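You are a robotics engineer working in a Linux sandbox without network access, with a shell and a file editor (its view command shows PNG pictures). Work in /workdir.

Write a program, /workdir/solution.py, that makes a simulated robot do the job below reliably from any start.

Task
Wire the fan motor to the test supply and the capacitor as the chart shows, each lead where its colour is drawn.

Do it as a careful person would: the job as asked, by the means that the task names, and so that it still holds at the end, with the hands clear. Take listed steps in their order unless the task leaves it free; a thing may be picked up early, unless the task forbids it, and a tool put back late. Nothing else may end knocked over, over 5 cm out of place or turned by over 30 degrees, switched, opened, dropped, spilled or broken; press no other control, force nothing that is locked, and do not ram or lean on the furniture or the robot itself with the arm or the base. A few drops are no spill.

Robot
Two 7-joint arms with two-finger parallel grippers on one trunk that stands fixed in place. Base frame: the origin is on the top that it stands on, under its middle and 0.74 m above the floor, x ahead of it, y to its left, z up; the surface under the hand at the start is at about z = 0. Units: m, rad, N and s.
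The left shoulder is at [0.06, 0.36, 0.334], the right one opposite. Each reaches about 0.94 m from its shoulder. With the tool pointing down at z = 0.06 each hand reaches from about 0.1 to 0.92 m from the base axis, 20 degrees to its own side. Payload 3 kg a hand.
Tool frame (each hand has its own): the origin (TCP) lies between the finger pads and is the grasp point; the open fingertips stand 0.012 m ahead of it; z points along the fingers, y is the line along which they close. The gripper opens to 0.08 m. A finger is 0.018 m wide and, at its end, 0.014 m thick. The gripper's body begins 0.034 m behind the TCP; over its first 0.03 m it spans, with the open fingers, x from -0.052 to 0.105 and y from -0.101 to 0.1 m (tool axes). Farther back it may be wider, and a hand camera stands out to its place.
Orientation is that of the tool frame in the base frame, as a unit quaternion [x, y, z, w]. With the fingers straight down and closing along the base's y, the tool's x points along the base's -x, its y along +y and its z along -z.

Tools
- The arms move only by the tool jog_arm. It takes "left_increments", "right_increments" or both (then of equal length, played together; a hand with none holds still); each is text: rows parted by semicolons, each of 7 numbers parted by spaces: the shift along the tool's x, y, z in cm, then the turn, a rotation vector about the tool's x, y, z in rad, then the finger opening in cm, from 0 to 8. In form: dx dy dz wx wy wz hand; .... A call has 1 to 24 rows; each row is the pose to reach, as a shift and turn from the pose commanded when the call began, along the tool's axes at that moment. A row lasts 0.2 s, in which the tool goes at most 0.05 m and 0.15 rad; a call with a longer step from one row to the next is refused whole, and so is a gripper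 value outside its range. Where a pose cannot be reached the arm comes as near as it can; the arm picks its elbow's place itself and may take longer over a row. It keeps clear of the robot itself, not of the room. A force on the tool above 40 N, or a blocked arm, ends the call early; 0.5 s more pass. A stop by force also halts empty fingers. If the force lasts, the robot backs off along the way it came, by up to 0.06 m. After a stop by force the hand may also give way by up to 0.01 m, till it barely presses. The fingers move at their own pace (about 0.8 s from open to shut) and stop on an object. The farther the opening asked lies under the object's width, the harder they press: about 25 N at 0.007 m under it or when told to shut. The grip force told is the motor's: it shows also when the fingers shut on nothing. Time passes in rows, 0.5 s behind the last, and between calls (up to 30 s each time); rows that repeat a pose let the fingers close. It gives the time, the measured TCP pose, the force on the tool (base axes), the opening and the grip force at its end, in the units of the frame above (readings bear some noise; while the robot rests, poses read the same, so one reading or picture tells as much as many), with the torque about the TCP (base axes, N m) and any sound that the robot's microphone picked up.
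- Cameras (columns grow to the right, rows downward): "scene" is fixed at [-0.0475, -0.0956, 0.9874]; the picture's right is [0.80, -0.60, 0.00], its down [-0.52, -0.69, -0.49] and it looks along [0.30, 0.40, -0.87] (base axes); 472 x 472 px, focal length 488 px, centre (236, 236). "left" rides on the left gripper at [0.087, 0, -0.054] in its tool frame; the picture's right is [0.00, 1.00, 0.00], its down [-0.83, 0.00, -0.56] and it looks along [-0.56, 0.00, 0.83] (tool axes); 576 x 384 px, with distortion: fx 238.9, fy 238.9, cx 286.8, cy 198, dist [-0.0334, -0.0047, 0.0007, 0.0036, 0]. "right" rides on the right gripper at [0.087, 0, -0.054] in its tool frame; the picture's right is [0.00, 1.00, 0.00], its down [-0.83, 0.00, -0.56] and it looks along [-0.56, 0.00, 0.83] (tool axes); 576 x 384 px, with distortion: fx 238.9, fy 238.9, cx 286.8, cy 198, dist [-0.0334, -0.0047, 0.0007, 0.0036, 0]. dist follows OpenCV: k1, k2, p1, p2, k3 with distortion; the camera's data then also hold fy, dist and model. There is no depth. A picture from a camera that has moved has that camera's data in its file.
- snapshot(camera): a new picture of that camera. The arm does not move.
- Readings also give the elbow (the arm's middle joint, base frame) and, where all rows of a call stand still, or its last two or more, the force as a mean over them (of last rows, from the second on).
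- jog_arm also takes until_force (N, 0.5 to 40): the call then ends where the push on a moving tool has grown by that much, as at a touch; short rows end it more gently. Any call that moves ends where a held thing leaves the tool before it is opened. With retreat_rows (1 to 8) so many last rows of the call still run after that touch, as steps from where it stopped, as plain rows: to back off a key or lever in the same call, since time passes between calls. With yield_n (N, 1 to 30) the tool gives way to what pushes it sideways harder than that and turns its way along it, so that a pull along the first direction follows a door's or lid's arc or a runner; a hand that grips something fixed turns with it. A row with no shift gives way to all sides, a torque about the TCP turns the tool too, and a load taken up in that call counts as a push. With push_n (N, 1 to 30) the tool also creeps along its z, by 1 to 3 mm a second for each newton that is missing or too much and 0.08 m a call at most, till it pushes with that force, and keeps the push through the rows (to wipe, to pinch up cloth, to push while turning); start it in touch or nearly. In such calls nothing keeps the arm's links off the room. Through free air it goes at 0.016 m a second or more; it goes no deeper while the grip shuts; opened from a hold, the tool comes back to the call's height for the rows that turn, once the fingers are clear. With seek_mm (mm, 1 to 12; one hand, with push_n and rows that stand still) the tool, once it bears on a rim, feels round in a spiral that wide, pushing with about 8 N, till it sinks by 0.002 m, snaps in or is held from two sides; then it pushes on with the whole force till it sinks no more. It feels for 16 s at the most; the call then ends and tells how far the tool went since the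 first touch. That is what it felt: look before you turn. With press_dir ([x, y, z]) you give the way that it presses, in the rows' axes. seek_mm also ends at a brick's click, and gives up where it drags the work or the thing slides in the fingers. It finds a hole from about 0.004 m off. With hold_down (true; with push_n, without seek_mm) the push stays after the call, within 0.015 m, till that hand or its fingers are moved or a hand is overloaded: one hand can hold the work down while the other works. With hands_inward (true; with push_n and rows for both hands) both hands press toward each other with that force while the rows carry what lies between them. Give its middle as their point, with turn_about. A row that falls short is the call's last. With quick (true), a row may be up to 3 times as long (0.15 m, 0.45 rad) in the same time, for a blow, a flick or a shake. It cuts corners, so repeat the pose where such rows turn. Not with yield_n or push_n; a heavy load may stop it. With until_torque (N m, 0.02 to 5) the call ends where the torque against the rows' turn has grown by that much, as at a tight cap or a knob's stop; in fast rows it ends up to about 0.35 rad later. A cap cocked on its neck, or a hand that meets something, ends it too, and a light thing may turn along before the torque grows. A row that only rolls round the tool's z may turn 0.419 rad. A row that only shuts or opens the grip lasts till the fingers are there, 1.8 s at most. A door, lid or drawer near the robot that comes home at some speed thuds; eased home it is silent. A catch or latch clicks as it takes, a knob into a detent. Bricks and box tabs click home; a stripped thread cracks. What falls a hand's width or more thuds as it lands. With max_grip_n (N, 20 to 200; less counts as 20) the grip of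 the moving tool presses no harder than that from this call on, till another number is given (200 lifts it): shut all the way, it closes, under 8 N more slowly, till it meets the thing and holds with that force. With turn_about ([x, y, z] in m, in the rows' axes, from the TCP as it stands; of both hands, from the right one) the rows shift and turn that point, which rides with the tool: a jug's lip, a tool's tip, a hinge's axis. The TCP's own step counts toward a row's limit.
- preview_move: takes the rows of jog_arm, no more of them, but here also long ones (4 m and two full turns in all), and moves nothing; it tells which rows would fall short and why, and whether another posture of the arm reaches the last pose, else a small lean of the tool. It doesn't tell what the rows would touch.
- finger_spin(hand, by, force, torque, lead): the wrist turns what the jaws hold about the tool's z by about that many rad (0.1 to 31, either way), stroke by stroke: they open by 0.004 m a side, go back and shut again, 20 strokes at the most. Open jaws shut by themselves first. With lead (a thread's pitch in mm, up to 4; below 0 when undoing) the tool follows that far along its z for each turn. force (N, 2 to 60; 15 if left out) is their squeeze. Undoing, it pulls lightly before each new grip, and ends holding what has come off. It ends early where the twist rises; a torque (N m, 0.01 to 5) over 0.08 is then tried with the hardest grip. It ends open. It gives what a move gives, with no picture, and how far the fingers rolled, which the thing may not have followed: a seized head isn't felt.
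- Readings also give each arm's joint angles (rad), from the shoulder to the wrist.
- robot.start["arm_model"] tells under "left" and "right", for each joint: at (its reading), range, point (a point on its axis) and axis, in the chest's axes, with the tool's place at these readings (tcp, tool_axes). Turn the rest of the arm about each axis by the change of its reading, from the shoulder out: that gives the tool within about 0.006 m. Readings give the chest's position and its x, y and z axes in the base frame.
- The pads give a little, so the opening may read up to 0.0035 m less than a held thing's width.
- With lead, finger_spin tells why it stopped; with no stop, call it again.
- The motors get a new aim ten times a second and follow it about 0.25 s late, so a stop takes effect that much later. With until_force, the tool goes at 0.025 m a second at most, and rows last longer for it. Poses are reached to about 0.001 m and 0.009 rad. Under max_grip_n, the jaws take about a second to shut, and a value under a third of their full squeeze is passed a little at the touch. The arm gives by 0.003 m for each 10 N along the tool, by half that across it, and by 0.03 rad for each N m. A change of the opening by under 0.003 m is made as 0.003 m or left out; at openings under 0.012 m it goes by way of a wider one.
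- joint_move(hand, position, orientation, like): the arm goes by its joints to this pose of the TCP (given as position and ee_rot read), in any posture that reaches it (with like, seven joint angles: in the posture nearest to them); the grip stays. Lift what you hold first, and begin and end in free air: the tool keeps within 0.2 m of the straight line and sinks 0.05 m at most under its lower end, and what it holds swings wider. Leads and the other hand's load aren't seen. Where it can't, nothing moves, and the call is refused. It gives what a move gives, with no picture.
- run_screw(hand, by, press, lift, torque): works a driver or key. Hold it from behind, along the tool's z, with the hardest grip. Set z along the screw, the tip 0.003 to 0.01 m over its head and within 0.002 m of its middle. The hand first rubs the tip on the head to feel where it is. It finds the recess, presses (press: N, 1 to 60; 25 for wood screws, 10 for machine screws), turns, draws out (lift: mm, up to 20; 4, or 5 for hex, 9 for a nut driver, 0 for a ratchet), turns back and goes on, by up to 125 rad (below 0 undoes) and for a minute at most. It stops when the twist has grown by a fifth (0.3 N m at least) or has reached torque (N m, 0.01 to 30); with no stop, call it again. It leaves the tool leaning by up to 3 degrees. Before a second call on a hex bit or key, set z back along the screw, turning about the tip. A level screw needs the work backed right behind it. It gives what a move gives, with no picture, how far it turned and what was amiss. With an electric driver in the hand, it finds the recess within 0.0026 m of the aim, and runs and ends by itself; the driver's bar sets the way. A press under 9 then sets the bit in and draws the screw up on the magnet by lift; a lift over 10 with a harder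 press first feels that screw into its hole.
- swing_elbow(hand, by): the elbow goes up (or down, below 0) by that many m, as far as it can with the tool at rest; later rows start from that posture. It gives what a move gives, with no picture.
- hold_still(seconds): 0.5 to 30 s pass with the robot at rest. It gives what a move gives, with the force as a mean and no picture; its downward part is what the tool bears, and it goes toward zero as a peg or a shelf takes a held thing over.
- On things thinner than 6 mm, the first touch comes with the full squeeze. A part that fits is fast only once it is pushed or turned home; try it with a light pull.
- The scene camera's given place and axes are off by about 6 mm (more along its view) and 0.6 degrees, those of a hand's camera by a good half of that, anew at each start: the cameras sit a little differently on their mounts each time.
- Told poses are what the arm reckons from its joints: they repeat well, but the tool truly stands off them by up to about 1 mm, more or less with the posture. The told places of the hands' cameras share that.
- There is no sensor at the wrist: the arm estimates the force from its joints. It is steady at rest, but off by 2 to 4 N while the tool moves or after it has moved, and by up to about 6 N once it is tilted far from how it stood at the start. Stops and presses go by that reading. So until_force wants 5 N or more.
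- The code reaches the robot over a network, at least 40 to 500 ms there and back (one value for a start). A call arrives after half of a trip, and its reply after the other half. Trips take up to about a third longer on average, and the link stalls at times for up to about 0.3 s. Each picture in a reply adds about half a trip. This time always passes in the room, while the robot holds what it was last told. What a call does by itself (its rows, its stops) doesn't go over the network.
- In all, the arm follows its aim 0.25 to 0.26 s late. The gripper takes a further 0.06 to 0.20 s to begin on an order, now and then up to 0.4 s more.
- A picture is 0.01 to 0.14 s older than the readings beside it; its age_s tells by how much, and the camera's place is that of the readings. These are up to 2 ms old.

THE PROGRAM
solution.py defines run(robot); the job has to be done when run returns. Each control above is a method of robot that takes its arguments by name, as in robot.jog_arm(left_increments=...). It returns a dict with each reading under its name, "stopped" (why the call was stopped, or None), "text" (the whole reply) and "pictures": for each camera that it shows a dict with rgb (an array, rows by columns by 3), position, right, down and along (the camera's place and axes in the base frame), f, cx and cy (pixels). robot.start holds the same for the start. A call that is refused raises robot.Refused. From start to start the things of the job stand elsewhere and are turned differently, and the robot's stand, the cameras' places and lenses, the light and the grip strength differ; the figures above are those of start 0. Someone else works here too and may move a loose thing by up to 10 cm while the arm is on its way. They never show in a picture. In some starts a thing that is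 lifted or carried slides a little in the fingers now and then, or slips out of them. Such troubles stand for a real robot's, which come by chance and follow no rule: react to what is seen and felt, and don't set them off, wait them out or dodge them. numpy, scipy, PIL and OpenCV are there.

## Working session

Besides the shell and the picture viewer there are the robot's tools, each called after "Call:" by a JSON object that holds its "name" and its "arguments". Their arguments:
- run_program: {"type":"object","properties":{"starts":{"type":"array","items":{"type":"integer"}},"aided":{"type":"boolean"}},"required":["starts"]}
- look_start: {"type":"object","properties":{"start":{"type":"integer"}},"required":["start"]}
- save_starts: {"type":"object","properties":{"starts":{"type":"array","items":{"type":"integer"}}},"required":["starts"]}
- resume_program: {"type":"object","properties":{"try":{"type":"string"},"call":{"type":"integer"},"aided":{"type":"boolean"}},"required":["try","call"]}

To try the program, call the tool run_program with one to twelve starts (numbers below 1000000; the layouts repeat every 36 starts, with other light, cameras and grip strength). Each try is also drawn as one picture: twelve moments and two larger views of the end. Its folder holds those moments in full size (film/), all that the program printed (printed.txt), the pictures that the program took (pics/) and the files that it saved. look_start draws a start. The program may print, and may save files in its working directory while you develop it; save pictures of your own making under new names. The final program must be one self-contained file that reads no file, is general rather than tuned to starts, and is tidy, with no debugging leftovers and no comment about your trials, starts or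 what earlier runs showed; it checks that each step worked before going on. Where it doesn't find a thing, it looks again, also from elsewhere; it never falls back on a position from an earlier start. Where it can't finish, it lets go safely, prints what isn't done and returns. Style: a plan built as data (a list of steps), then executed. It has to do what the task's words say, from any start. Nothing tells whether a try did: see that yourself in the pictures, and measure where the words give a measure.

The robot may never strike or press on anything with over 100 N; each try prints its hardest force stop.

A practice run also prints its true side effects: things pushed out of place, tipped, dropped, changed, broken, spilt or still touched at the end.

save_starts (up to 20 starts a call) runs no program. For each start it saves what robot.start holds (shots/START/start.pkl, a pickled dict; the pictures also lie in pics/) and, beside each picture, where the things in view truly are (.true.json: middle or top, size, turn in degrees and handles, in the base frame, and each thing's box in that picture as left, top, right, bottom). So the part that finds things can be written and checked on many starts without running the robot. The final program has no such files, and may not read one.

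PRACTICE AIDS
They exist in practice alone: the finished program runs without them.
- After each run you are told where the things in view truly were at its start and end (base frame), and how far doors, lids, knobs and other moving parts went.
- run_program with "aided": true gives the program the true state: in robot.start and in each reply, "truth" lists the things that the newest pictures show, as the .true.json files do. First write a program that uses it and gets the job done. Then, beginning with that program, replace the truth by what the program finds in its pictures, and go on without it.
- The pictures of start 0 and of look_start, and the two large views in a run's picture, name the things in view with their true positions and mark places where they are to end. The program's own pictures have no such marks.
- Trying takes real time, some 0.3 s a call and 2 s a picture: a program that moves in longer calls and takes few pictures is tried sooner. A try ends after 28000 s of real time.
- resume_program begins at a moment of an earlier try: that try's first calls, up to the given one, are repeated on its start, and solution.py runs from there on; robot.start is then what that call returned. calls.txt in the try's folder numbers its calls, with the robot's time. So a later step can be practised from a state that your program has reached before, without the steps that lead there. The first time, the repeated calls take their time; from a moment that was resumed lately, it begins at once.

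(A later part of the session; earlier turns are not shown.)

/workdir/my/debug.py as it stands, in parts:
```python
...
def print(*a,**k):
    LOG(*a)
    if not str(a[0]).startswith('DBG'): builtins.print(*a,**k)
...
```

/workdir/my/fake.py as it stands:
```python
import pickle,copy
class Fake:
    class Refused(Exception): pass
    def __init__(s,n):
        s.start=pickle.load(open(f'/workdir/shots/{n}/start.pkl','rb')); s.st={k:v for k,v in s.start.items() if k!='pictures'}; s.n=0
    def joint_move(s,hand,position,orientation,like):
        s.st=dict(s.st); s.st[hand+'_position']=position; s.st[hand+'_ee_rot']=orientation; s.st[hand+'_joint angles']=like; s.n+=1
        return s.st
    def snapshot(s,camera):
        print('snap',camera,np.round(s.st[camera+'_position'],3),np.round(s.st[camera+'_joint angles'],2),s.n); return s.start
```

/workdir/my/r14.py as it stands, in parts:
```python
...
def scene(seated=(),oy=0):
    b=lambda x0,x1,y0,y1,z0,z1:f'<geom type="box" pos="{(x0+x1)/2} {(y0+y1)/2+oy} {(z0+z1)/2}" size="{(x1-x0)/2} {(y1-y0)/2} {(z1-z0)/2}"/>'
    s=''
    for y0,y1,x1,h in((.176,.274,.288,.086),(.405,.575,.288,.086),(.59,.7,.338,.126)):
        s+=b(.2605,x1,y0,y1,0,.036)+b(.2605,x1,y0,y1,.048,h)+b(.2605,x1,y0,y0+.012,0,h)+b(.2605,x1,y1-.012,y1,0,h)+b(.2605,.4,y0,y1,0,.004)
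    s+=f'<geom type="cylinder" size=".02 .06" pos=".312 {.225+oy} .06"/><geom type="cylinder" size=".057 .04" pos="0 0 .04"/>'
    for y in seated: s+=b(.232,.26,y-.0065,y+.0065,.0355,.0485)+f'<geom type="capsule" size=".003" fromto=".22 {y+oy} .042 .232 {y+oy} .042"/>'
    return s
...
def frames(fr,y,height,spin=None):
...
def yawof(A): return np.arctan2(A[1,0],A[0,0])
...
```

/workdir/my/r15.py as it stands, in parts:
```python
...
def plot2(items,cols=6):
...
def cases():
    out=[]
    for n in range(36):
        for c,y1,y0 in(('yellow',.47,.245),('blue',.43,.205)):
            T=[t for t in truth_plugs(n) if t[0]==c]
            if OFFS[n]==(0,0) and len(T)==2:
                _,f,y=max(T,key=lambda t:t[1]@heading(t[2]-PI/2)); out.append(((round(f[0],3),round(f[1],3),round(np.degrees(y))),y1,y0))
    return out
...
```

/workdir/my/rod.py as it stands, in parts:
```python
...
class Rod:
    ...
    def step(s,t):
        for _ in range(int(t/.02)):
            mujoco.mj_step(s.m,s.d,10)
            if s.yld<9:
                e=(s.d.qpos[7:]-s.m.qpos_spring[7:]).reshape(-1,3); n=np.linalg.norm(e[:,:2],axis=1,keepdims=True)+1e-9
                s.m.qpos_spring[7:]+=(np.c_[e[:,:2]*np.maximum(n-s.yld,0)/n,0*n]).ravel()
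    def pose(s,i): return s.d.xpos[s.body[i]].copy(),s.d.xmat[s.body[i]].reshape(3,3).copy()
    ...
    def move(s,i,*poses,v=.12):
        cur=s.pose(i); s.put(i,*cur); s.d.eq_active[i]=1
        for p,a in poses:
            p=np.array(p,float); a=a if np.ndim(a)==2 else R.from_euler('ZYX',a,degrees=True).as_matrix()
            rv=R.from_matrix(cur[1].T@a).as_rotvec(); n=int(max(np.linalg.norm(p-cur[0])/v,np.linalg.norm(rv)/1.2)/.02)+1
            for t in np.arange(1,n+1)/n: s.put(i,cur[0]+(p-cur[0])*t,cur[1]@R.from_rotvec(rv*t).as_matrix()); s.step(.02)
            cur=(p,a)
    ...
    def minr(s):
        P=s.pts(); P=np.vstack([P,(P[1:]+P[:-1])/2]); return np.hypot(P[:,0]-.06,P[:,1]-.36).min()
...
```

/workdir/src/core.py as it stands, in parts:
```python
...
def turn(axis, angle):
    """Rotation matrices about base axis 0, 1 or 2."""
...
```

```bash
cd /workdir && cat src/vision.py src/panels.py my/debug.py my/sol_dev.py my/lg.sh; cat my/r14.py my/r15.py
```

```text
# ---------------------------------------------------------------- pictures

class View:
    """A hand camera's picture; mount corrects the camera's told place and axes."""

    def __init__(self, picture, mount=np.zeros(6)):
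        self.rgb = np.asarray(picture["rgb"], np.float32)
        self.told_axes = Rotation.from_matrix(np.array([picture[k] for k in ("right", "down", "along")]).T).as_matrix()
        self.told_position = np.array(picture["position"], float)
        self.focal = np.array([picture["f"], picture.get("fy", picture["f"])])
        self.centre = np.array([picture["cx"], picture["cy"]]) - 0.5
        self.lens = np.array(picture.get("dist", np.zeros(5)), float)
        self.correct(mount)

    def correct(self, mount):
        self.position = self.told_position + self.told_axes @ mount[:3]
        self.axes = self.told_axes @ Rotation.from_rotvec(mount[3:]).as_matrix()

    def bend(self, xy):
        k1, k2, p1, p2, k3 = self.lens
        x, y = xy[..., 0], xy[..., 1]
        r2 = np.minimum(x * x + y * y, 3.0)
        k = 1 + r2 * (k1 + r2 * (k2 + r2 * k3))
        return np.stack([x * k + 2 * p1 * x * y + p2 * (r2 + 2 * x * x),
                         y * k + 2 * p2 * x * y + p1 * (r2 + 2 * y * y)], -1)

    def project(self, points):
        local = (points - self.position) @ self.axes
        return self.bend(local[..., :2] / np.maximum(local[..., 2:], 1e-4)) * self.focal + self.centre

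    def rays(self, pixels):
        bent = (np.asarray(pixels, float) - self.centre) / self.focal
        xy = bent.copy()
        for _ in range(10):
            xy += bent - self.bend(xy)
        return np.concatenate([xy, np.ones_like(xy[..., :1])], -1) @ self.axes.T

    def on_plane(self, pixels, point, normal):
        rays = self.rays(pixels)
        return self.position + rays * ((point - self.position) @ normal / (rays @ normal))[..., None]

    def sample(self, image, points, outside=np.nan):
        """The image's values where the points show in it."""
        pixels = np.clip(self.project(points), -10, 5000).astype(np.float32)
        flat = pixels.reshape(-1, 2)
        flat = np.resize(flat, (len(flat) // 1000 + 1, 1000, 2))
        values = cv2.remap(image, flat, None, cv2.INTER_LINEAR, borderValue=(outside,) * 3)
        count = pixels.size // 2
        return values.reshape((-1,) + image.shape[2:])[:count].reshape(pixels.shape[:-1] + image.shape[2:])


# ---------------------------------------------------------------- sockets

RING = 0.0097
SOCKET_HEIGHT = 0.042


def circle(radius, count, normal=EX):
    angle = np.arange(count) * 2 * PI / count
    return radius * (np.cos(angle)[:, None] * np.cross(EZ, normal) + np.sin(angle)[:, None] * EZ)


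def whiteness(view):
    return np.log(view.rgb[..., 0] + view.rgb[..., 1] + 12)


def fit_ring(view, guess, normal=EX, reach=0.003):
    """The middle and radius of a socket's pale ring in the plane through the guess, and how much of it shows."""
    image = whiteness(view)
    spokes = circle(1.0, 48, normal)
    middle, radius = guess.copy(), RING
    for span in (reach, 0.0015):
        radii = radius + np.arange(-span - 0.001, span + 0.001, 0.0001)
        values = np.nan_to_num(view.sample(image, middle + spokes[:, None] * radii[:, None]), nan=9.0)
        slope = -ndimage.gaussian_filter1d(np.exp(values), 4, axis=1, order=1)[:, 10:-10]
        peak = slope.argmax(1) + 10
        rows = np.arange(len(spokes))
        clear = (values[rows, peak - 10] - values[rows, peak + 9] > 0.25) & (values.max(1) < 8)
        if clear.sum() < 12:
            return None
        design, found = np.c_[spokes[clear] @ np.cross(EZ, normal), spokes[clear, 2], np.ones(clear.sum())], radii[peak][clear]
        weight = np.ones(len(found))
        for scale in (0.001, 0.0007, 0.0005, 0.0003, 0.0003, 0.0003):
            fit = np.linalg.lstsq(design * weight[:, None], found * weight, rcond=None)[0]
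            weight = 1 / (1 + ((design @ fit - found) / scale) ** 2)
        middle, radius = middle + fit[0] * np.cross(EZ, normal) + fit[1] * EZ, fit[2]
    return middle, radius, (np.abs(design @ fit - found) < 0.0005).sum() / len(spokes)


def find_rings(view, low, high):
    """Pale rings with a dark hole on upright faces that look toward the robot, between two corners."""
    image = whiteness(view)
    x, y = np.meshgrid(np.arange(low[0], high[0], 0.001), np.arange(low[1], high[1], 0.001), indexing="ij")
    spots = np.stack([x, y, np.full_like(x, SOCKET_HEIGHT)], -1)
    pale = np.sort(view.sample(image, spots[:, :, None] + circle(0.65 * RING, 12)), -1)[..., 1]
    around = np.sort(view.sample(image, spots[:, :, None] + circle(1.3 * RING, 12)), -1)[..., -3]
    score = np.nan_to_num(np.minimum(pale - around, 1.5 * (pale - view.sample(image, spots))))
    score[-unit(view.position - spots)[..., 0] < 0.3] = 0
    rings = []
    for spot in spots[(score == ndimage.maximum_filter(score, 15)) & (score > 0.2)]:
        ring = fit_ring(view, spot)
        if ring and ring[2] > 0.6 and abs(ring[1] / RING - 1) < 0.2 and all(norm(ring[0] - r[0]) > 0.01 for r in rings):
            rings.append(ring)
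    return rings


# ---------------------------------------------------------------- the three panels

# The sockets from left to right, as the chart draws them too: name, panel and offset from the panel's middle.
SOCKETS = (("LIVE", 0, 0.02), ("NEUTRAL", 0, -0.02),
           ("COMMON", 1, 0.06), ("MAIN", 1, 0.02), ("LINK", 1, -0.02), ("START", 1, -0.06),
           ("FEED", 2, 0.02), ("OUT", 2, -0.02))
NAMES, PANEL, ALONG = (np.array(column) for column in zip(*SOCKETS))
PANEL_GAPS = np.array([0.155, 0.0, -0.265])
PAD_CORNER = np.array([0.009, 0.0087, -0.0058])


def socket_places(panels):
    """The mouths of the sockets, from the (x, y) of the panels' faces."""
    return np.c_[panels[PANEL, 0], panels[PANEL, 1] + ALONG, np.full(len(PANEL), SOCKET_HEIGHT)]


def match_panels(rings):
    """Rough places of the panels that explain most rings, and how many sockets were seen."""
    pattern = socket_places(np.c_[np.zeros(3), PANEL_GAPS])[:, :2]
    shifts = (rings[:, None, :2] - pattern).reshape(-1, 2)
    near = norm(shifts[:, None, None] + pattern[:, None] - rings[:, :2]) < 0.015
    best = (near.any(2).sum(1) + 0.01 * near.sum((1, 2))).argmax()
    sockets, seen = np.nonzero(near[best])
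    return (rings[seen, :2] - pattern[sockets]).mean(0) + np.c_[np.zeros(3), PANEL_GAPS], len(set(sockets))


def sight_sockets(view, panels):
    """The sockets whose rings show clearly near their expected places, as (number, pixel)."""
    sightings = []
    for number, mouth in enumerate(socket_places(panels)):
        if unit(mouth - view.position)[0] > 0.3 and norm(mouth - view.position) < 0.45:
            ring = fit_ring(view, mouth, reach=0.004)
            ring = ring and fit_ring(view, ring[0])
            if ring and ring[2] > 0.75 and abs(ring[1] / RING - 1) < 0.15:
                sightings.append((number, view.project(ring[0])))
    return sightings


def sight_pads(view, position, axes, opening):
    """The corners where the dark pads meet the white fingers, as (point, pixel)."""
    image, sightings = whiteness(view), []
    for side in (-1, 1):
        corner = (PAD_CORNER + EY * opening / 2) * [1, side, 1]
        edges = np.r_[np.linspace(0.002, 0.015, 8)[:, None] * EZ, np.linspace(0.002, 0.012, 8)[:, None] * -EX]
        spot, across = corner, EY * side * 0.0007
        for step in (0.0005, 0.0001):
            spots = spot + grid(np.arange(-26, 27), np.arange(-26, 27), [0]) * step
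            points = spots[:, None] + edges
            rise = (view.sample(image, position + (points + across) @ axes.T, 0.0)
                    - view.sample(image, position + (points - across) @ axes.T, 9.0))
            score = np.sqrt(np.maximum(rise, 0)).reshape(-1, 2, 8).mean(2).prod(1)
            spot = spots[score.argmax()]
        if score.max() > 0.3:
            sightings.append((position + axes @ corner, view.project(position + axes @ spot)))
    return sightings


def adjust(sightings, panels):
    """The panels' places and the cameras' mounts that best explain sightings (hand, view, socket or point, pixel)."""
    def misses(values):
        mounts, places = dict(zip(HANDS, values[:12].reshape(2, 6))), values[12:].reshape(3, 2)
        mouths, out = socket_places(places), []
        for hand, view, seen, pixel in sightings:
            view.correct(mounts[hand])
            point = seen if np.ndim(seen) else mouths[seen]
            out.append((view.project(point) - pixel) / (0.1 + 0.06 / norm(point - view.position)))
        return np.concatenate(out + [values[:12] / np.tile([0.0035] * 3 + [0.006] * 3, 2),
                                     (places - panels).ravel() / 0.03])

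    values = least_squares(misses, np.r_[np.zeros(12), panels.ravel()], loss="soft_l1", x_scale=0.003).x
    return values[12:].reshape(3, 2), dict(zip(HANDS, values[:12].reshape(2, 6)))


def easel_frame(panels):
    """The middle of the chart's lower edge, and its axes: x up the sheet, y to the left."""
    return np.r_[panels[1] + [0.151, -0.05], 0.14], turn(1, -np.radians(68))


def furniture(panels):
    """The fixed things round the panels, as obstacles."""
    supply, motor, capacitor = np.c_[panels, np.zeros(3)]
    return [Box((0, -0.055, 0), (0.078, 0.055, 0.126), supply), Box((0, -0.055, 0), (0.14, 0.055, 0.004), supply),
            Box((0, -0.085, 0), (0.028, 0.085, 0.086), motor), Box((0, -0.085, 0), (0.14, 0.085, 0.004), motor),
            Box((0.04, -0.025, 0.04), (0.13, 0.064, 0.13), motor, round_about=1),
            Box((0.05, -0.025, 0), (0.12, 0.064, 0.06), motor), Box((0.08, -0.08, 0.08), (0.09, 0, 0.09), motor),
            Box((0, -0.049, 0), (0.028, 0.049, 0.086), capacitor), Box((0, -0.049, 0), (0.14, 0.049, 0.004), capacitor),
            Box((0.026, -0.026, 0), (0.078, 0.026, 0.135), capacitor, round_about=2),
            Box((0, -0.22, -0.02), (0.3, 0.22, 0), *easel_frame(panels)),
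            Box((0.18, -0.225, 0), (0.33, -0.195, 0.15), motor), Box((0.18, 0.115, 0), (0.33, 0.145, 0.15), motor),
            Box((-2, 0.53, 0), (2, 1, 2), motor), Box((-0.09, -1.3, 0), (0.6, -0.62, 0.15), motor),
            Box((0.14, -1.3, 0), (0.6, -0.59, 0.27), motor)]


def read_chart(view, panels):
    """The colour that the chart draws at each socket, or None if its row of dots is not all seen."""
    origin, axes = easel_frame(panels)
    up, left = np.meshgrid(np.arange(0.01, 0.28, 0.001), np.arange(0.21, -0.21, -0.001), indexing="ij")
    tint = view.sample(tints(view), origin + np.stack([up, left, 0 * up], -1) @ axes.T)
    light, red, blue = np.moveaxis(np.nan_to_num(tint - np.nanmedian(tint, (0, 1))), -1, 0)
    inks = {"red": red > 0.55, "yellow": (blue < -0.55) & (red < 0.45), "blue": blue - red > 0.6,
            "black": (light < -0.65) & (np.abs(red) < 0.25) & (np.abs(blue) < 0.25)}
    dots = []
    for colour, ink in inks.items():
        depth = ndimage.distance_transform_edt(ink)
        labels, count = ndimage.label(depth > 4.5)
        dots += [(*ndimage.center_of_mass(labels == i), colour) for i in range(1, count + 1) if depth[labels == i].max() < 11]
    for level, _, _ in dots:
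        row = [colour for height, _, colour in sorted(dots, key=lambda dot: dot[1]) if abs(height - level) < 7]
        if sorted(row) == sorted(COLOURS * 2):
            return dict(zip(NAMES, row))
    return None
import json,builtins
_log=open('log.txt','w')
def LOG(*a): builtins.print(*a,file=_log,flush=True)
def print(*a,**k):
    LOG(*a)
    if not str(a[0]).startswith('DBG'): builtins.print(*a,**k)
def DEBUG(job,tag):
    b=job.body; be=job.bench
    if tag=='survey':
        LOG('panels',be.panels.round(4).tolist(),'mounts',{h:(m*1000).round(1).tolist() for h,m in be.mounts.items()},'t',b.state['time_s'],''.join(c[0] for c in be.chart.values()))
        json.dump({'panels':be.panels.tolist(),'mounts':{h:m.tolist() for h,m in be.mounts.items()}},open('cal.json','w'))
    if tag in('grip','before') and 'truth' in b.robot.start:
        hand,colour,hold=job.held.take.hand,job.held.take.plug.colour,job.held.take.hold
        r=b.robot.snapshot(camera=hand); p,a=b.pose(hand); p0,a0=grasp((np.zeros(3),np.eye(3)),hold); F=a@a0.T; o=p-F@p0
        T=[t for t in r['truth'] if t['name']==colour+' plug']
        if T:
            t=min(T,key=lambda t:norm(np.array(t['centre'])-p))
            LOG('  ',tag,'inhand',((np.array(t['centre'])-o)@F*1000+[12,0,0]).round(1),'tilt',t.get('tilt'),'w',b.width(hand),'t',b.state['time_s'])
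        else: LOG('  ',tag,'no truth')
    if tag=='end': LOG('end',b.state['time_s'],sorted(be.seated))
import pickle
_pic=Bench.picture; _count=[0]
def _picture(self,hand):
    r=self.body.robot.snapshot(camera=hand); _count[0]+=1
    if self.panels is not None:
        pickle.dump(dict(hand=hand,pic=r['pictures'][hand],truth=r.get('truth'),state={k:v for k,v in self.body.state.items() if k not in('pictures','truth')},seated=set(self.seated),loose=[tuple(p) for p in self.loose],taken=self.taken,mounts=self.mounts,panels=self.panels,resting=self.body.resting),open(f'snap{_count[0]:02d}.pkl','wb'))
    return View(r['pictures'][hand],self.mounts[hand])
Bench.picture=_picture
_note=Bench.note
def _n(self,hand,view,least=0.6):
    o=_note(self,hand,view,least); LOG('DBG note',_count[0],' '.join(f'{p.colour[:3]}({p.spot[0]:.3f},{p.spot[1]:.3f},{np.degrees(wrap(p.spot[2])):.0f}){len(p.cable)}' for p in self.loose if p.seen==self.taken)); return o
Bench.note=_n
_take=Job.take
def _t(self,route):
    w=route.take; h=w.hold; p=route.put.plug; f=lambda s:f'({s[0]:.3f},{s[1]:.3f},{np.degrees(wrap(s[2])):.0f})'
    LOG(f"GO {w.plug.colour}{f(w.plug.spot)} {w.hand[0]}{h.flip}/{np.degrees(h.pitch):.0f}",'cable%.0f'%(100*np.hypot(*h.site[:2])) if h.site else 'skew' if w.opening==WIDE else '','->',f(p.spot) if p else 'socket',f"cost {route.cost:.1f} t {self.body.state['time_s']:.0f} snap {_count[0]}")
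    return _take(self,route)
Job.take=_t
for f in ('src/core','src/motion','src/vision','src/leads','src/panels','src/bench','src/plan','src/task','my/debug'): exec(compile(open(f'/workdir/{f}.py').read(),f,'exec'))
#!/bin/bash
# compact log
for d in /workdir/runs/$1*; do echo "== $d"; grep -v "DBG   route\|DBG sweep\|DBG refused\|DBG note\|swing off\|inhand\|DBG aim\|^panels" $d/log.txt | sed 's/DBG //;s/\(True\|False\) .*/\1/' | cut -c1-${2:-150}; done
import sys,itertools; sys.path.insert(0,'/workdir/my'); import rod as RD
exec(open('/workdir/my/dev.py').read())
from multiprocessing import Pool
K=dict(L=.339,EI=1.45e-4,tw=1.5,end=10,yld=.5,N=20)
def scene(seated=(),oy=0):
    b=lambda x0,x1,y0,y1,z0,z1:f'<geom type="box" pos="{(x0+x1)/2} {(y0+y1)/2+oy} {(z0+z1)/2}" size="{(x1-x0)/2} {(y1-y0)/2} {(z1-z0)/2}"/>'
    s=''
    for y0,y1,x1,h in((.176,.274,.288,.086),(.405,.575,.288,.086),(.59,.7,.338,.126)):
        s+=b(.2605,x1,y0,y1,0,.036)+b(.2605,x1,y0,y1,.048,h)+b(.2605,x1,y0,y0+.012,0,h)+b(.2605,x1,y1-.012,y1,0,h)+b(.2605,.4,y0,y1,0,.004)
    s+=f'<geom type="cylinder" size=".02 .06" pos=".312 {.225+oy} .06"/><geom type="cylinder" size=".057 .04" pos="0 0 .04"/>'
    for y in seated: s+=b(.232,.26,y-.0065,y+.0065,.0355,.0485)+f'<geom type="capsule" size=".003" fromto=".22 {y+oy} .042 .232 {y+oy} .042"/>'
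    return s
J=fake_job(0); H=Hold(0,0.,0.,0.)
def frames(fr,y,height,spin=None):
    "plug frames along the lane, yaw turned by spin (default: short way)"
    mid=np.array([-BODY/2,0,0]); y0=np.arctan2(fr[1][1,0],fr[1][0,0]); spin=wrap(-y0) if spin is None else spin
    P=J.planner.lane(np.r_[fr[0][:2],height]+turn(2,y0)@mid,np.array([.235,y,max(height,.049)])+mid,height)
    L=np.r_[0,np.cumsum(norm(np.diff(P,axis=0)))]+1e-6; ps=(P[:,0]<.26)&(P[:,1]>.195)&(P[:,1]<.675); t=min(max(np.r_[L[ps],1][0],.06),L[-1])
    out=[]
    for l in np.linspace(0,L[-1],25):
        A=turn(2,y0+spin*min(l/t,1)); out.append((np.array([np.interp(l,L,c) for c in P.T])-A@mid,A))
    return out+[((.235,y,.042),np.eye(3)),((.26,y,.042),np.eye(3))]
def yawof(A): return np.arctan2(A[1,0],A[0,0])
def first(spot,side,y,height=.035,k=K,seated=()):
    r=RD.Rod((spot[0],spot[1],np.radians(spot[2])),side,extra=scene(seated),**k); yaws=[yawof(r.pose(1)[1])]; trail=[]
    for p in frames(r.pose(0),y,height): r.move(0,p,v=.06); yaws.append(yawof(r.pose(1)[1])); trail.append(r.pts())
    r.step(1); p,A=r.pose(1); yaws.append(yawof(A)); return r,np.r_[p[:2],np.degrees(np.unwrap(yaws)[-1])],trail
DATA=[((.154,.076,120),-1,.245,(.239,.132,-12)),((.328,.116,95),-1,.205,(.325,.099,0)),((.091,.203,112),-1,.245,(.226,.205,4)),((.306,.109,57),-1,.205,(.322,.074,-8)),((.165,.263,57),-1,.245,(.215,.234,41)),((.368,.112,86),-1,.205,(.337,.089,-2)),((.122,.625,-117),1,.625,(.181,.599,-75))]
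def cal(k):
    got=np.array([first(*d[:3],k=dict(K,**k))[1] for d in DATA]); e=got-[d[3] for d in DATA]; return k,(e*[1000,1000,1]).round().astype(int).tolist()
if __name__=='__main__':
    with Pool(2) as p:
        for o in p.map(cal,[dict(mp=m,w=w) for m in(.004,.008,.016) for w in(.015,.022)]): print(*o)
exec(open('/workdir/my/r14.py').read().split("if __name__")[0])
K.update(mp=.004,w=.015)
def both(a):
    spot,y1,y0,h=a; r,m,trail=first(spot,1,y1,h,k=K); P1=r.pts()
    p,A=r.pose(1); r.move(1,((p[0],p[1],.03),A),*frames((p,A),y0,.035,np.radians(360-m[2])),v=.06); r.step(1.5)
    return a,m,int(r.minr()*1000),[trail[0],trail[12],P1,r.pts()]
def plot2(items,cols=6):
    ims=[]; k=480
    for name,Ps in items:
        im=np.full((290,310,3),255,np.uint8); T=lambda P:np.c_[(.52-P[:,1])*k,(.5-P[:,0])*k].astype(np.int32)
        for c,r_ in(((.06,.36),.1),((0,0),.057),((.312,.225),.02)): cv2.circle(im,tuple(T(np.array([c]))[0].tolist()),int(r_*k),(170,170,170),1)
        for y0,y1 in((.176,.274),(.405,.575)): cv2.rectangle(im,*[tuple(p) for p in T(np.array([(.26,y0),(.288,y1)])).tolist()],(170,170,170),-1)
        for j,P in enumerate(Ps):
            col=[(150,150,150),(255,180,0),(0,0,255),(0,0,0)][j]; cv2.polylines(im,[T(P)],False,col,1,cv2.LINE_AA); cv2.circle(im,tuple(T(P[-1:])[0].tolist()),3,col,-1)
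        cv2.putText(im,name,(3,12),0,.38,(0,0,0),1); im[:,-1]=im[-1]=0; ims.append(im)
    sheet(ims,cols)
def cases():
    out=[]
    for n in range(36):
        for c,y1,y0 in(('yellow',.47,.245),('blue',.43,.205)):
            T=[t for t in truth_plugs(n) if t[0]==c]
            if OFFS[n]==(0,0) and len(T)==2:
                _,f,y=max(T,key=lambda t:t[1]@heading(t[2]-PI/2)); out.append(((round(f[0],3),round(f[1],3),round(np.degrees(y))),y1,y0))
    return out
if __name__=='__main__':
    with Pool(2) as p: out=p.map(both,[c+(float(sys.argv[1]),) for c in cases()])
    for a,m,r,_ in sorted(out,key=lambda o:(o[0][1],o[0][0][0])): print(a[1],*a[0],'->',*m.round(2),r)
    plot2([(f'{a[0][0]},{a[0][1]},{a[0][2]} {a[1]} y{m[2]:.0f} r{r}',P) for a,m,r,P in out[::2][:18]])
```

View /workdir/my/z.png

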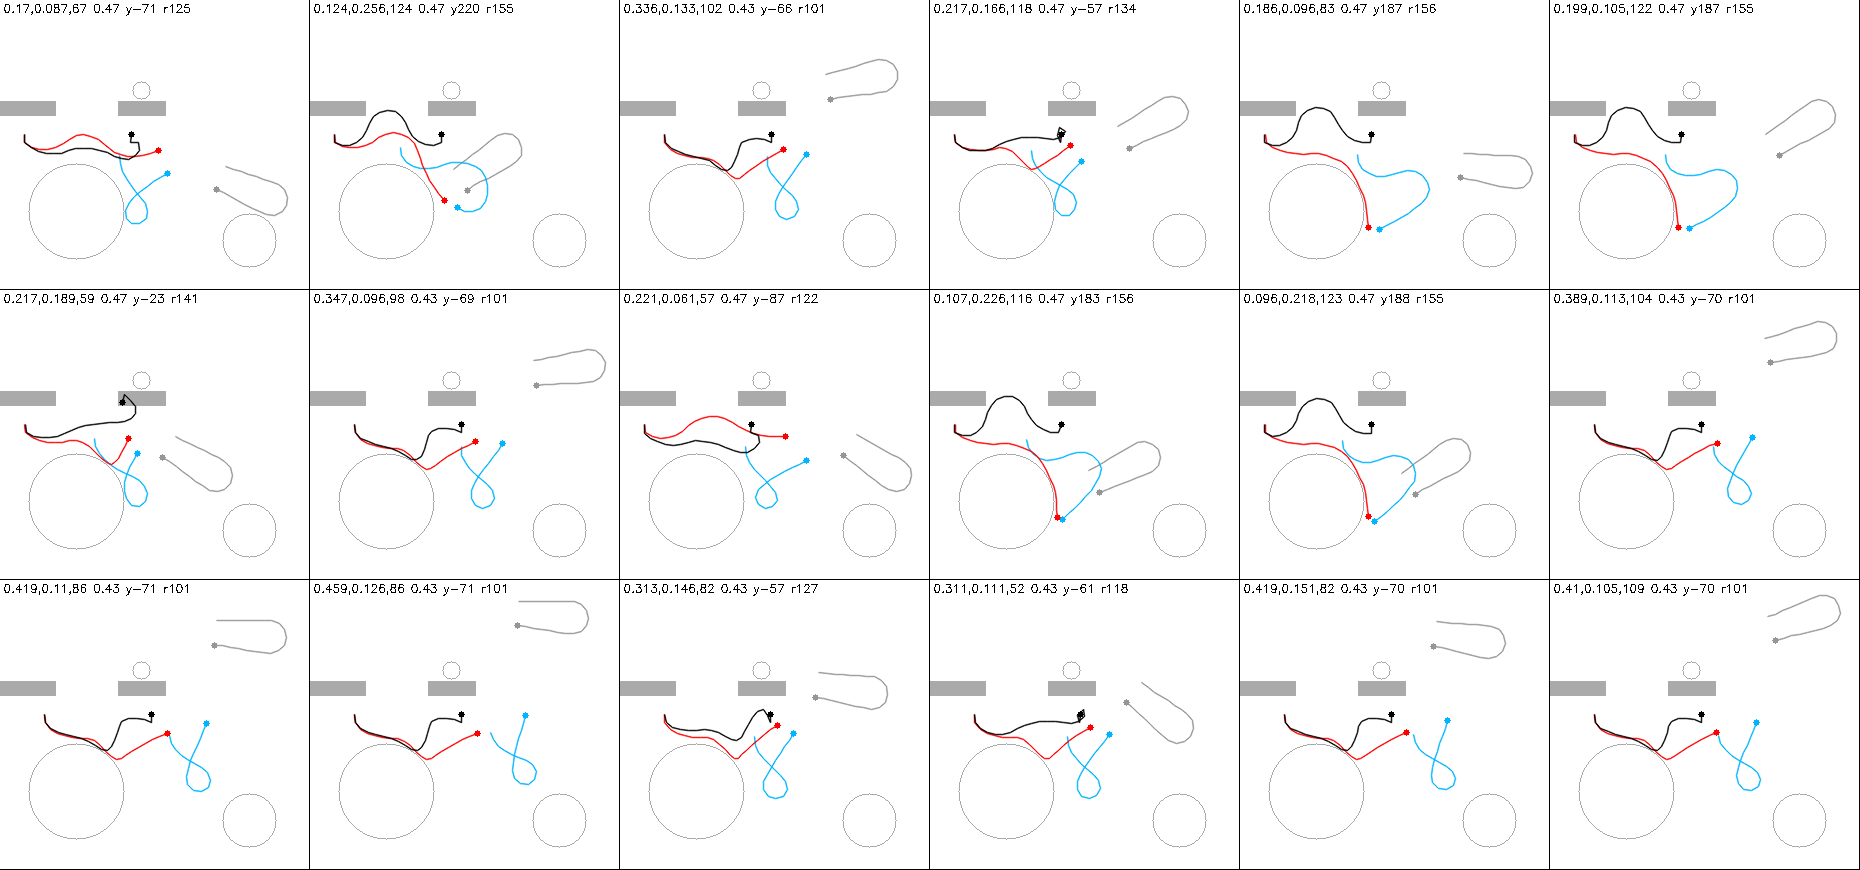

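```bash
cd /workdir && cat my/rod.py; cat my/dev.py
```

```text
# my own offline model of one lead (not used by the solution)
import mujoco, numpy as np
from scipy.spatial.transform import Rotation as R
def rest(N,L):
    D=(L-.1075)/2
    a=np.linspace(0,1,50); leg=np.c_[-D*a,-.008*(3*a*a-2*a**3)]; t=np.linspace(0,np.pi,50)
    P=np.vstack([leg,np.c_[-D-.034*np.sin(t),.026-.034*np.cos(t)],(leg*[1,-1]+[0,.052])[::-1]])
    s=np.r_[0,np.cumsum(np.linalg.norm(np.diff(P,axis=0),axis=1))]; u=np.linspace(0,s[-1],N+1)
    return np.c_[np.interp(u,s,P[:,0]),np.interp(u,s,P[:,1])]
class Rod:
    """plug A at spot; mate on side (+1: to the left of A's pin). plug frame origin = body front."""
    def __init__(s,spot,side,L=.34,EI=1.5e-4,tw=2.,N=16,w=.022,mp=.008,yld=9.,off=(0,0),extra='',end=1,fl=0,hand='<geom type="capsule" size=".008" fromto="0 0 0 0 0 .06"/>'):
        P=rest(N,L)*[1,side]; d=np.diff(P,axis=0); l=np.linalg.norm(d,axis=1); ang=np.unwrap(np.arctan2(d[:,1],d[:,0])); s.N=N; s.yld=yld; k=EI/l.mean()
        plug=f'<geom type="box" size=".014 .0065 .0065" pos="-.014 0 0" mass="{mp}"/><geom type="capsule" size=".002" fromto="0 0 0 .016 0 0" mass=".001"/><geom type="capsule" size=".003" fromto="-.028 0 0 -.036 0 0" mass=".0002"/>'
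        def J(f=1): return ''.join(f'<joint axis="{a}" frictionloss="{fl*k}" stiffness="{kk*f}" damping="{kk*.05}" armature="2e-6"/>' for a,kk in(('0 0 1',k),('0 1 0',k),('1 0 0',k*tw)))
        x='';prev=0;pos=-.041
        for i in range(N):
            x+=f'<body name="c{i}" pos="{pos} 0 0" euler="0 0 {ang[i]-prev}">{J(end if i==0 else 1)}<geom type="capsule" size=".002" fromto="0 0 0 {l[i]} 0 0" mass="{w*l[i]}"/>'; prev=ang[i]; pos=l[i]
        x+=f'<body name="B" pos="{pos} 0 0" euler="0 0 {-prev}">{J(end)}<body name="B2" pos=".041 0 0">{plug}</body></body>'+'</body>'*N
        ox,oy=off
        box=lambda x0,x1,y0,y1,h:f'<geom type="box" pos="{(x0+x1)/2+ox} {(y0+y1)/2+oy} {h/2}" size="{(x1-x0)/2} {(y1-y0)/2} {h/2}" contype="2" conaffinity="0"/>'
        xml=f'''<mujoco><compiler angle="radian"/><option timestep=".002" integrator="implicitfast"/><default><geom friction=".6" conaffinity="1" solref=".005 1"/></default><worldbody>
<geom type="plane" size="2 2 1"/><geom type="cylinder" size=".1 .1" pos=".06 .36 .1"/>{extra}
<body name="mA" mocap="true"/><body name="mB" mocap="true"/><body name="mF" mocap="true" pos="1 1 1">{hand}</body>
<body name="A" pos="{spot[0]} {spot[1]} .0066" euler="0 0 {spot[2]}"><freejoint/>{plug}{x}</body></worldbody>
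<equality><weld body1="mA" body2="A" relpose="0 0 0 1 0 0 0" active="false" solref=".006 1"/><weld body1="mB" body2="B2" relpose="0 0 0 1 0 0 0" active="false" solref=".006 1"/></equality></mujoco>'''
        s.m=mujoco.MjModel.from_xml_string(xml); s.d=mujoco.MjData(s.m); mujoco.mj_forward(s.m,s.d); s.ids=[s.m.body(f'c{i}').id for i in range(N)]+[s.m.body('B').id]
        s.body=[s.m.body('A').id,s.m.body('B2').id]; s.step(.3)
    def step(s,t):
        for _ in range(int(t/.02)):
            mujoco.mj_step(s.m,s.d,10)
            if s.yld<9:
                e=(s.d.qpos[7:]-s.m.qpos_spring[7:]).reshape(-1,3); n=np.linalg.norm(e[:,:2],axis=1,keepdims=True)+1e-9
                s.m.qpos_spring[7:]+=(np.c_[e[:,:2]*np.maximum(n-s.yld,0)/n,0*n]).ravel()
    def pose(s,i): return s.d.xpos[s.body[i]].copy(),s.d.xmat[s.body[i]].reshape(3,3).copy()
    def put(s,i,p,a): s.d.mocap_pos[i]=p; s.d.mocap_quat[i]=R.from_matrix(a).as_quat()[[3,0,1,2]]
    def move(s,i,*poses,v=.12):
        cur=s.pose(i); s.put(i,*cur); s.d.eq_active[i]=1
        for p,a in poses:
            p=np.array(p,float); a=a if np.ndim(a)==2 else R.from_euler('ZYX',a,degrees=True).as_matrix()
            rv=R.from_matrix(cur[1].T@a).as_rotvec(); n=int(max(np.linalg.norm(p-cur[0])/v,np.linalg.norm(rv)/1.2)/.02)+1
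            for t in np.arange(1,n+1)/n: s.put(i,cur[0]+(p-cur[0])*t,cur[1]@R.from_rotvec(rv*t).as_matrix()); s.step(.02)
            cur=(p,a)
    def pts(s): return s.d.xpos[s.ids].copy()
    def minr(s):
        P=s.pts(); P=np.vstack([P,(P[1:]+P[:-1])/2]); return np.hypot(P[:,0]-.06,P[:,1]-.36).min()
def plot(curves,f='/workdir/my/z.png',cols=4,y0=.1,y1=.55):
    import cv2; ims=[]; k=700
    for name,Ps in curves:
        W=int((y1-y0)*k); im=np.full((310,W,3),255,np.uint8)
        T=lambda P:np.c_[(y1-P[:,1])*k,(.33-P[:,0])*k]; S=lambda P:np.c_[(y1-P[:,1])*k,305-P[:,2]*k]
        cv2.circle(im,(int((y1-.36)*k),int(.27*k)),int(.1*k),(200,200,200),1); im[205:]=245
        for j,P in enumerate(Ps):
            for F in (T,S): cv2.polylines(im,[F(np.array(P)).astype(np.int32)],False,[(0,0,0),(0,0,255),(255,0,0),(0,160,0)][j%4],1,cv2.LINE_AA)
        cv2.putText(im,name,(3,12),0,.4,(0,0,0),1); im[:,-1]=im[-1]=0; ims.append(im)
    while len(ims)%cols: ims.append(ims[0]*0+255)
    cv2.imwrite(f,np.vstack([np.hstack(ims[i:i+cols]) for i in range(0,len(ims),cols)]))
import glob,json,sys,time,pickle,os
for f in ('src/core','src/motion','src/vision','src/leads','src/panels','src/bench','src/plan','src/task'): exec(open(f'/workdir/{f}.py').read())
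np.set_printoptions(precision=4,suppress=True,linewidth=170)
def load(f):
    d=json.load(open(f[:-4]+'.json')); d['rgb']=cv2.imread(f)[:,:,::-1]; return d
def pics(run,cam='left'): return [f for f in sorted(glob.glob(f'/workdir/runs/{run}/pics/*_{cam}.png')) if '/000_' not in f]
def truth_plugs(n):
    out={}
    for f in glob.glob(f'/workdir/shots/{n%36}/pics/*.true.json')+glob.glob(f'/workdir/runs/007_start{n}/pics/*.true.json'):
        for t in json.load(open(f))['things']:
            if t['name'].endswith(' plug') and 'yaw' in t:
                d=heading(np.radians(t['yaw']+90)); out[tuple(np.round(t['centre'][:2],2))]=(t['name'].split()[0],np.array(t['centre'])*[1,1,0]+[0,0,.0065]+.012*d,np.arctan2(d[1],d[0]))
    return list(out.values())
OFFS={**{n:(0,0) for n in range(36)},4:(-.05,-.05),32:(-.05,0),10:(-.05,.05),27:(-.05,.05),29:(-.05,.05),2:(0,-.05),11:(0,-.05),25:(0,-.05)}
def draw(v,items,name=None,k=1):
    im=(255*(v.rgb/255)**.8).astype(np.uint8)[:,:,::-1].copy()
    if k!=1: im=cv2.resize(im,None,fx=k,fy=k,interpolation=cv2.INTER_CUBIC)
    for spot,txt in items:
        P=(v.project(place(spot,np.array([(.018,0),(0,0),(0,.0065),(-.028,.0065),(-.028,-.0065),(0,-.0065),(0,0)])))+.5)*k-.5
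        cv2.polylines(im,[np.round(P*8).astype(np.int32)],False,(0,255,0),1,cv2.LINE_AA,3); cv2.putText(im,txt,tuple(int(a) for a in P[0]+6),0,.35,(255,255,255),1)
    if name: cv2.putText(im,name,(3,12),0,.45,(0,255,255),1)
    return im
def sheet(ims,cols,f='/workdir/my/z.png'):
    ims=list(ims)
    while len(ims)%cols: ims.append(ims[0]*0)
    cv2.imwrite(f,np.vstack([np.hstack(ims[i:i+cols]) for i in range(0,len(ims),cols)]))
def crop(v,spot,txt='',half=.04,S=250,img=None):
    c=v.project(place(spot,np.array([(-.01,0)])))[0]; h=max(int(half*v.focal[0]/abs((place(spot,np.zeros((1,2)))[0]-v.position)@v.axes[:,2])),12); k=S/(2*h); x0,y0=int(c[0])-h,int(c[1])-h
    src=(255*(v.rgb/255)**.8).astype(np.uint8)[:,:,::-1] if img is None else cv2.cvtColor((np.clip(img,0,1)*255).astype(np.uint8),cv2.COLOR_GRAY2BGR)
    im=cv2.resize(cv2.copyMakeBorder(src,400,400,400,400,0)[y0+400:y0+400+2*h,x0+400:x0+400+2*h],(S,S),interpolation=cv2.INTER_CUBIC)
    P=(v.project(place(spot,np.array([(.018,0),(0,.0065),(-.028,.0065),(-.028,-.0065),(0,-.0065)])))+.5-[x0,y0])*k-.5
    for p in P: cv2.circle(im,tuple(int(round(a)) for a in p),1,(0,255,0),-1)
    cv2.putText(im,txt,(3,12),0,.4,(0,255,255),1); return im
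def overlay(v,B,k=2,g=.7):
    im=cv2.resize((255*(v.rgb/255)**g).astype(np.uint8)[:,:,::-1],None,fx=k,fy=k,interpolation=cv2.INTER_CUBIC)
    def line(P):
        if (((P-v.position)@v.axes[:,2])<.03).any(): return
        cv2.polylines(im,[np.round(((v.project(P)+.5)*k-.5)*8).astype(np.int32)],False,(0,255,0),1,cv2.LINE_AA,3)
    for b in B:
        if b.round_about is not None:
            a=np.linspace(0,2*PI,30); j=b.round_about
            for s in (-1,1):
                L=np.zeros((30,3)); L[:,j]=s*b.half[j]; L[:,j-1]=np.cos(a)*b.half[j-1]; L[:,j-2]=np.sin(a)*b.half[j-1]; line(b.middle+L@b.axes.T)
            continue
        for j in range(3):
            for s in ((1,1),(1,-1),(-1,1),(-1,-1)):
                L=np.zeros((8,3)); L[:,j]=np.linspace(-1,1,8); L[:,j-1],L[:,j-2]=s; line(b.middle+(L*b.half)@b.axes.T)
    return im

def DEBUG(*a): pass
def true_panels(n):
    ox,oy=OFFS[n%36]; return np.array([[.26+ox,.645+oy],[.26+ox,.49+oy],[.26+ox,.225+oy]])
CHART=dict(LIVE='red',MAIN='red',NEUTRAL='black',COMMON='black',LINK='yellow',FEED='yellow',START='blue',OUT='blue')
exec(open('/workdir/my/fake.py').read())
def fake_job(n):
    j=Job(Fake(n%36)); j.bench.panels=true_panels(n); j.body.furniture=furniture(j.bench.panels); j.bench.chart=CHART
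    j.bench.loose=[Plug(c,np.r_[f[:2],y],np.array([np.r_[(f-heading(y)*(.052+.01*k))[:2],y] for k in range(12)]),0) for c,f,y in truth_plugs(n)]
    return j
```

```bash
cd /workdir && cat > my/r16.py <<'E'
exec(open('/workdir/my/r15.py').read().split("if __name__=='__main__':\n    with Pool(2) as p: out")[0])
def hang(a):
    spot,y1,y0,top,h,kk=a; k=dict(K,**kk); seated=(.245,.47) if y1<.45 else ()
    r=RD.Rod((spot[0],spot[1],np.radians(spot[2])),1,extra=scene(seated),**k); p,A=r.pose(0)
    T=turn(2,np.radians(top[3]))
    r.move(0,(p+[0,0,.03],A),(top[:3],T),v=.05); P0=r.pts()
    r.move(0,((.235,.2,h+.1),np.eye(3)),((.235,.3,h),np.eye(3)),((.235,y1,max(h,.05)),np.eye(3)),((.235,y1,.042),np.eye(3)),((.26,y1,.042),np.eye(3)),v=.05); r.step(1)
    P1=r.pts(); p,A=r.pose(1); yaw=yawof(A)%(2*PI); m=np.r_[p[:2],np.degrees(yaw)]
    # keep the roll that the mate lies with
    R0=turn(2,yaw).T@A; roll=np.round(np.arctan2(R0[2,1],R0[1,1])/(PI/2))*PI/2; X=turn(0,roll)
    spin=2*PI-yaw if yaw>1 else -yaw
    r.move(1,((p[0],p[1],.03),A),*[(q,B@X) for q,B in frames((p,A),y0,.035,spin)],v=.06); r.step(1.5)
    return a,np.r_[m,np.degrees(roll)],int(r.minr()*1000),[P0,P0,P1,r.pts()]
if __name__=='__main__':
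    C=cases(); C=[C[i] for i in (0,1,2,3,6,9)]
    jobs=[c+(top,.05 if c[1]>.45 else .085,kk) for top,kk in (((.22,-.05,.38,0),{}),((.22,-.05,.38,60),{}),((.22,-.05,.38,0),dict(yld=.25))) for c in C]
    with Pool(2) as p: out=p.map(hang,jobs)
    for a,m,r,_ in out: print(a[1],a[0],a[3],a[5],'->',*m.round(2),r)
    plot2([(f'{a[0][0]},{a[0][1]},{a[0][2]} {a[1]} y{m[2]:.0f} r{r}',P) for a,m,r,P in out])
E
export OMP_NUM_THREADS=1; time python my/r16.py
```

```text
0.47 (np.float64(0.17), np.float64(0.087), 67) (0.22, -0.05, 0.38, 0) {} -> 0.09 0.15 255.93 -0.0 106
0.43 (np.float64(0.212), np.float64(0.255), 127) (0.22, -0.05, 0.38, 0) {} -> 0.17 0.12 280.13 180.0 102
0.47 (np.float64(0.124), np.float64(0.256), 124) (0.22, -0.05, 0.38, 0) {} -> 0.1 0.15 256.15 -0.0 106
0.43 (np.float64(0.336), np.float64(0.108), 121) (0.22, -0.05, 0.38, 0) {} -> 0.18 0.12 289.65 90.0 101
0.47 (np.float64(0.217), np.float64(0.166), 118) (0.22, -0.05, 0.38, 0) {} -> 0.09 0.15 255.87 0.0 106
0.43 (np.float64(0.353), np.float64(0.115), 71) (0.22, -0.05, 0.38, 0) {} -> 0.18 0.12 289.67 90.0 101
0.47 (np.float64(0.17), np.float64(0.087), 67) (0.22, -0.05, 0.38, 60) {} -> 0.09 0.15 254.88 -0.0 107
0.43 (np.float64(0.212), np.float64(0.255), 127) (0.22, -0.05, 0.38, 60) {} -> 0.18 0.12 282.42 180.0 102
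0.47 (np.float64(0.124), np.float64(0.256), 124) (0.22, -0.05, 0.38, 60) {} -> 0.09 0.15 254.89 0.0 106
0.43 (np.float64(0.336), np.float64(0.108), 121) (0.22, -0.05, 0.38, 60) {} -> 0.09 0.12 255.33 -0.0 108
0.47 (np.float64(0.217), np.float64(0.166), 118) (0.22, -0.05, 0.38, 60) {} -> 0.09 0.15 254.97 0.0 107
0.43 (np.float64(0.353), np.float64(0.115), 71) (0.22, -0.05, 0.38, 60) {} -> 0.09 0.12 255.09 -0.0 108
0.47 (np.float64(0.17), np.float64(0.087), 67) (0.22, -0.05, 0.38, 0) {'yld': 0.25} -> 0.11 0.14 259.43 0.0 122
0.43 (np.float64(0.212), np.float64(0.255), 127) (0.22, -0.05, 0.38, 0) {'yld': 0.25} -> 0.14 0.1 264.96 90.0 102
0.47 (np.float64(0.124), np.float64(0.256), 124) (0.22, -0.05, 0.38, 0) {'yld': 0.25} -> 0.12 0.14 260.0 0.0 118
0.43 (np.float64(0.336), np.float64(0.108), 121) (0.22, -0.05, 0.38, 0) {'yld': 0.25} -> 0.14 0.1 265.01 90.0 101
0.47 (np.float64(0.217), np.float64(0.166), 118) (0.22, -0.05, 0.38, 0) {'yld': 0.25} -> 0.12 0.14 259.74 0.0 118
0.43 (np.float64(0.353), np.float64(0.115), 71) (0.22, -0.05, 0.38, 0) {'yld': 0.25} -> 0.16 0.1 274.56 0.0 119
real	0m27.393s
user	0m49.076s
sys	0m0.618s
```

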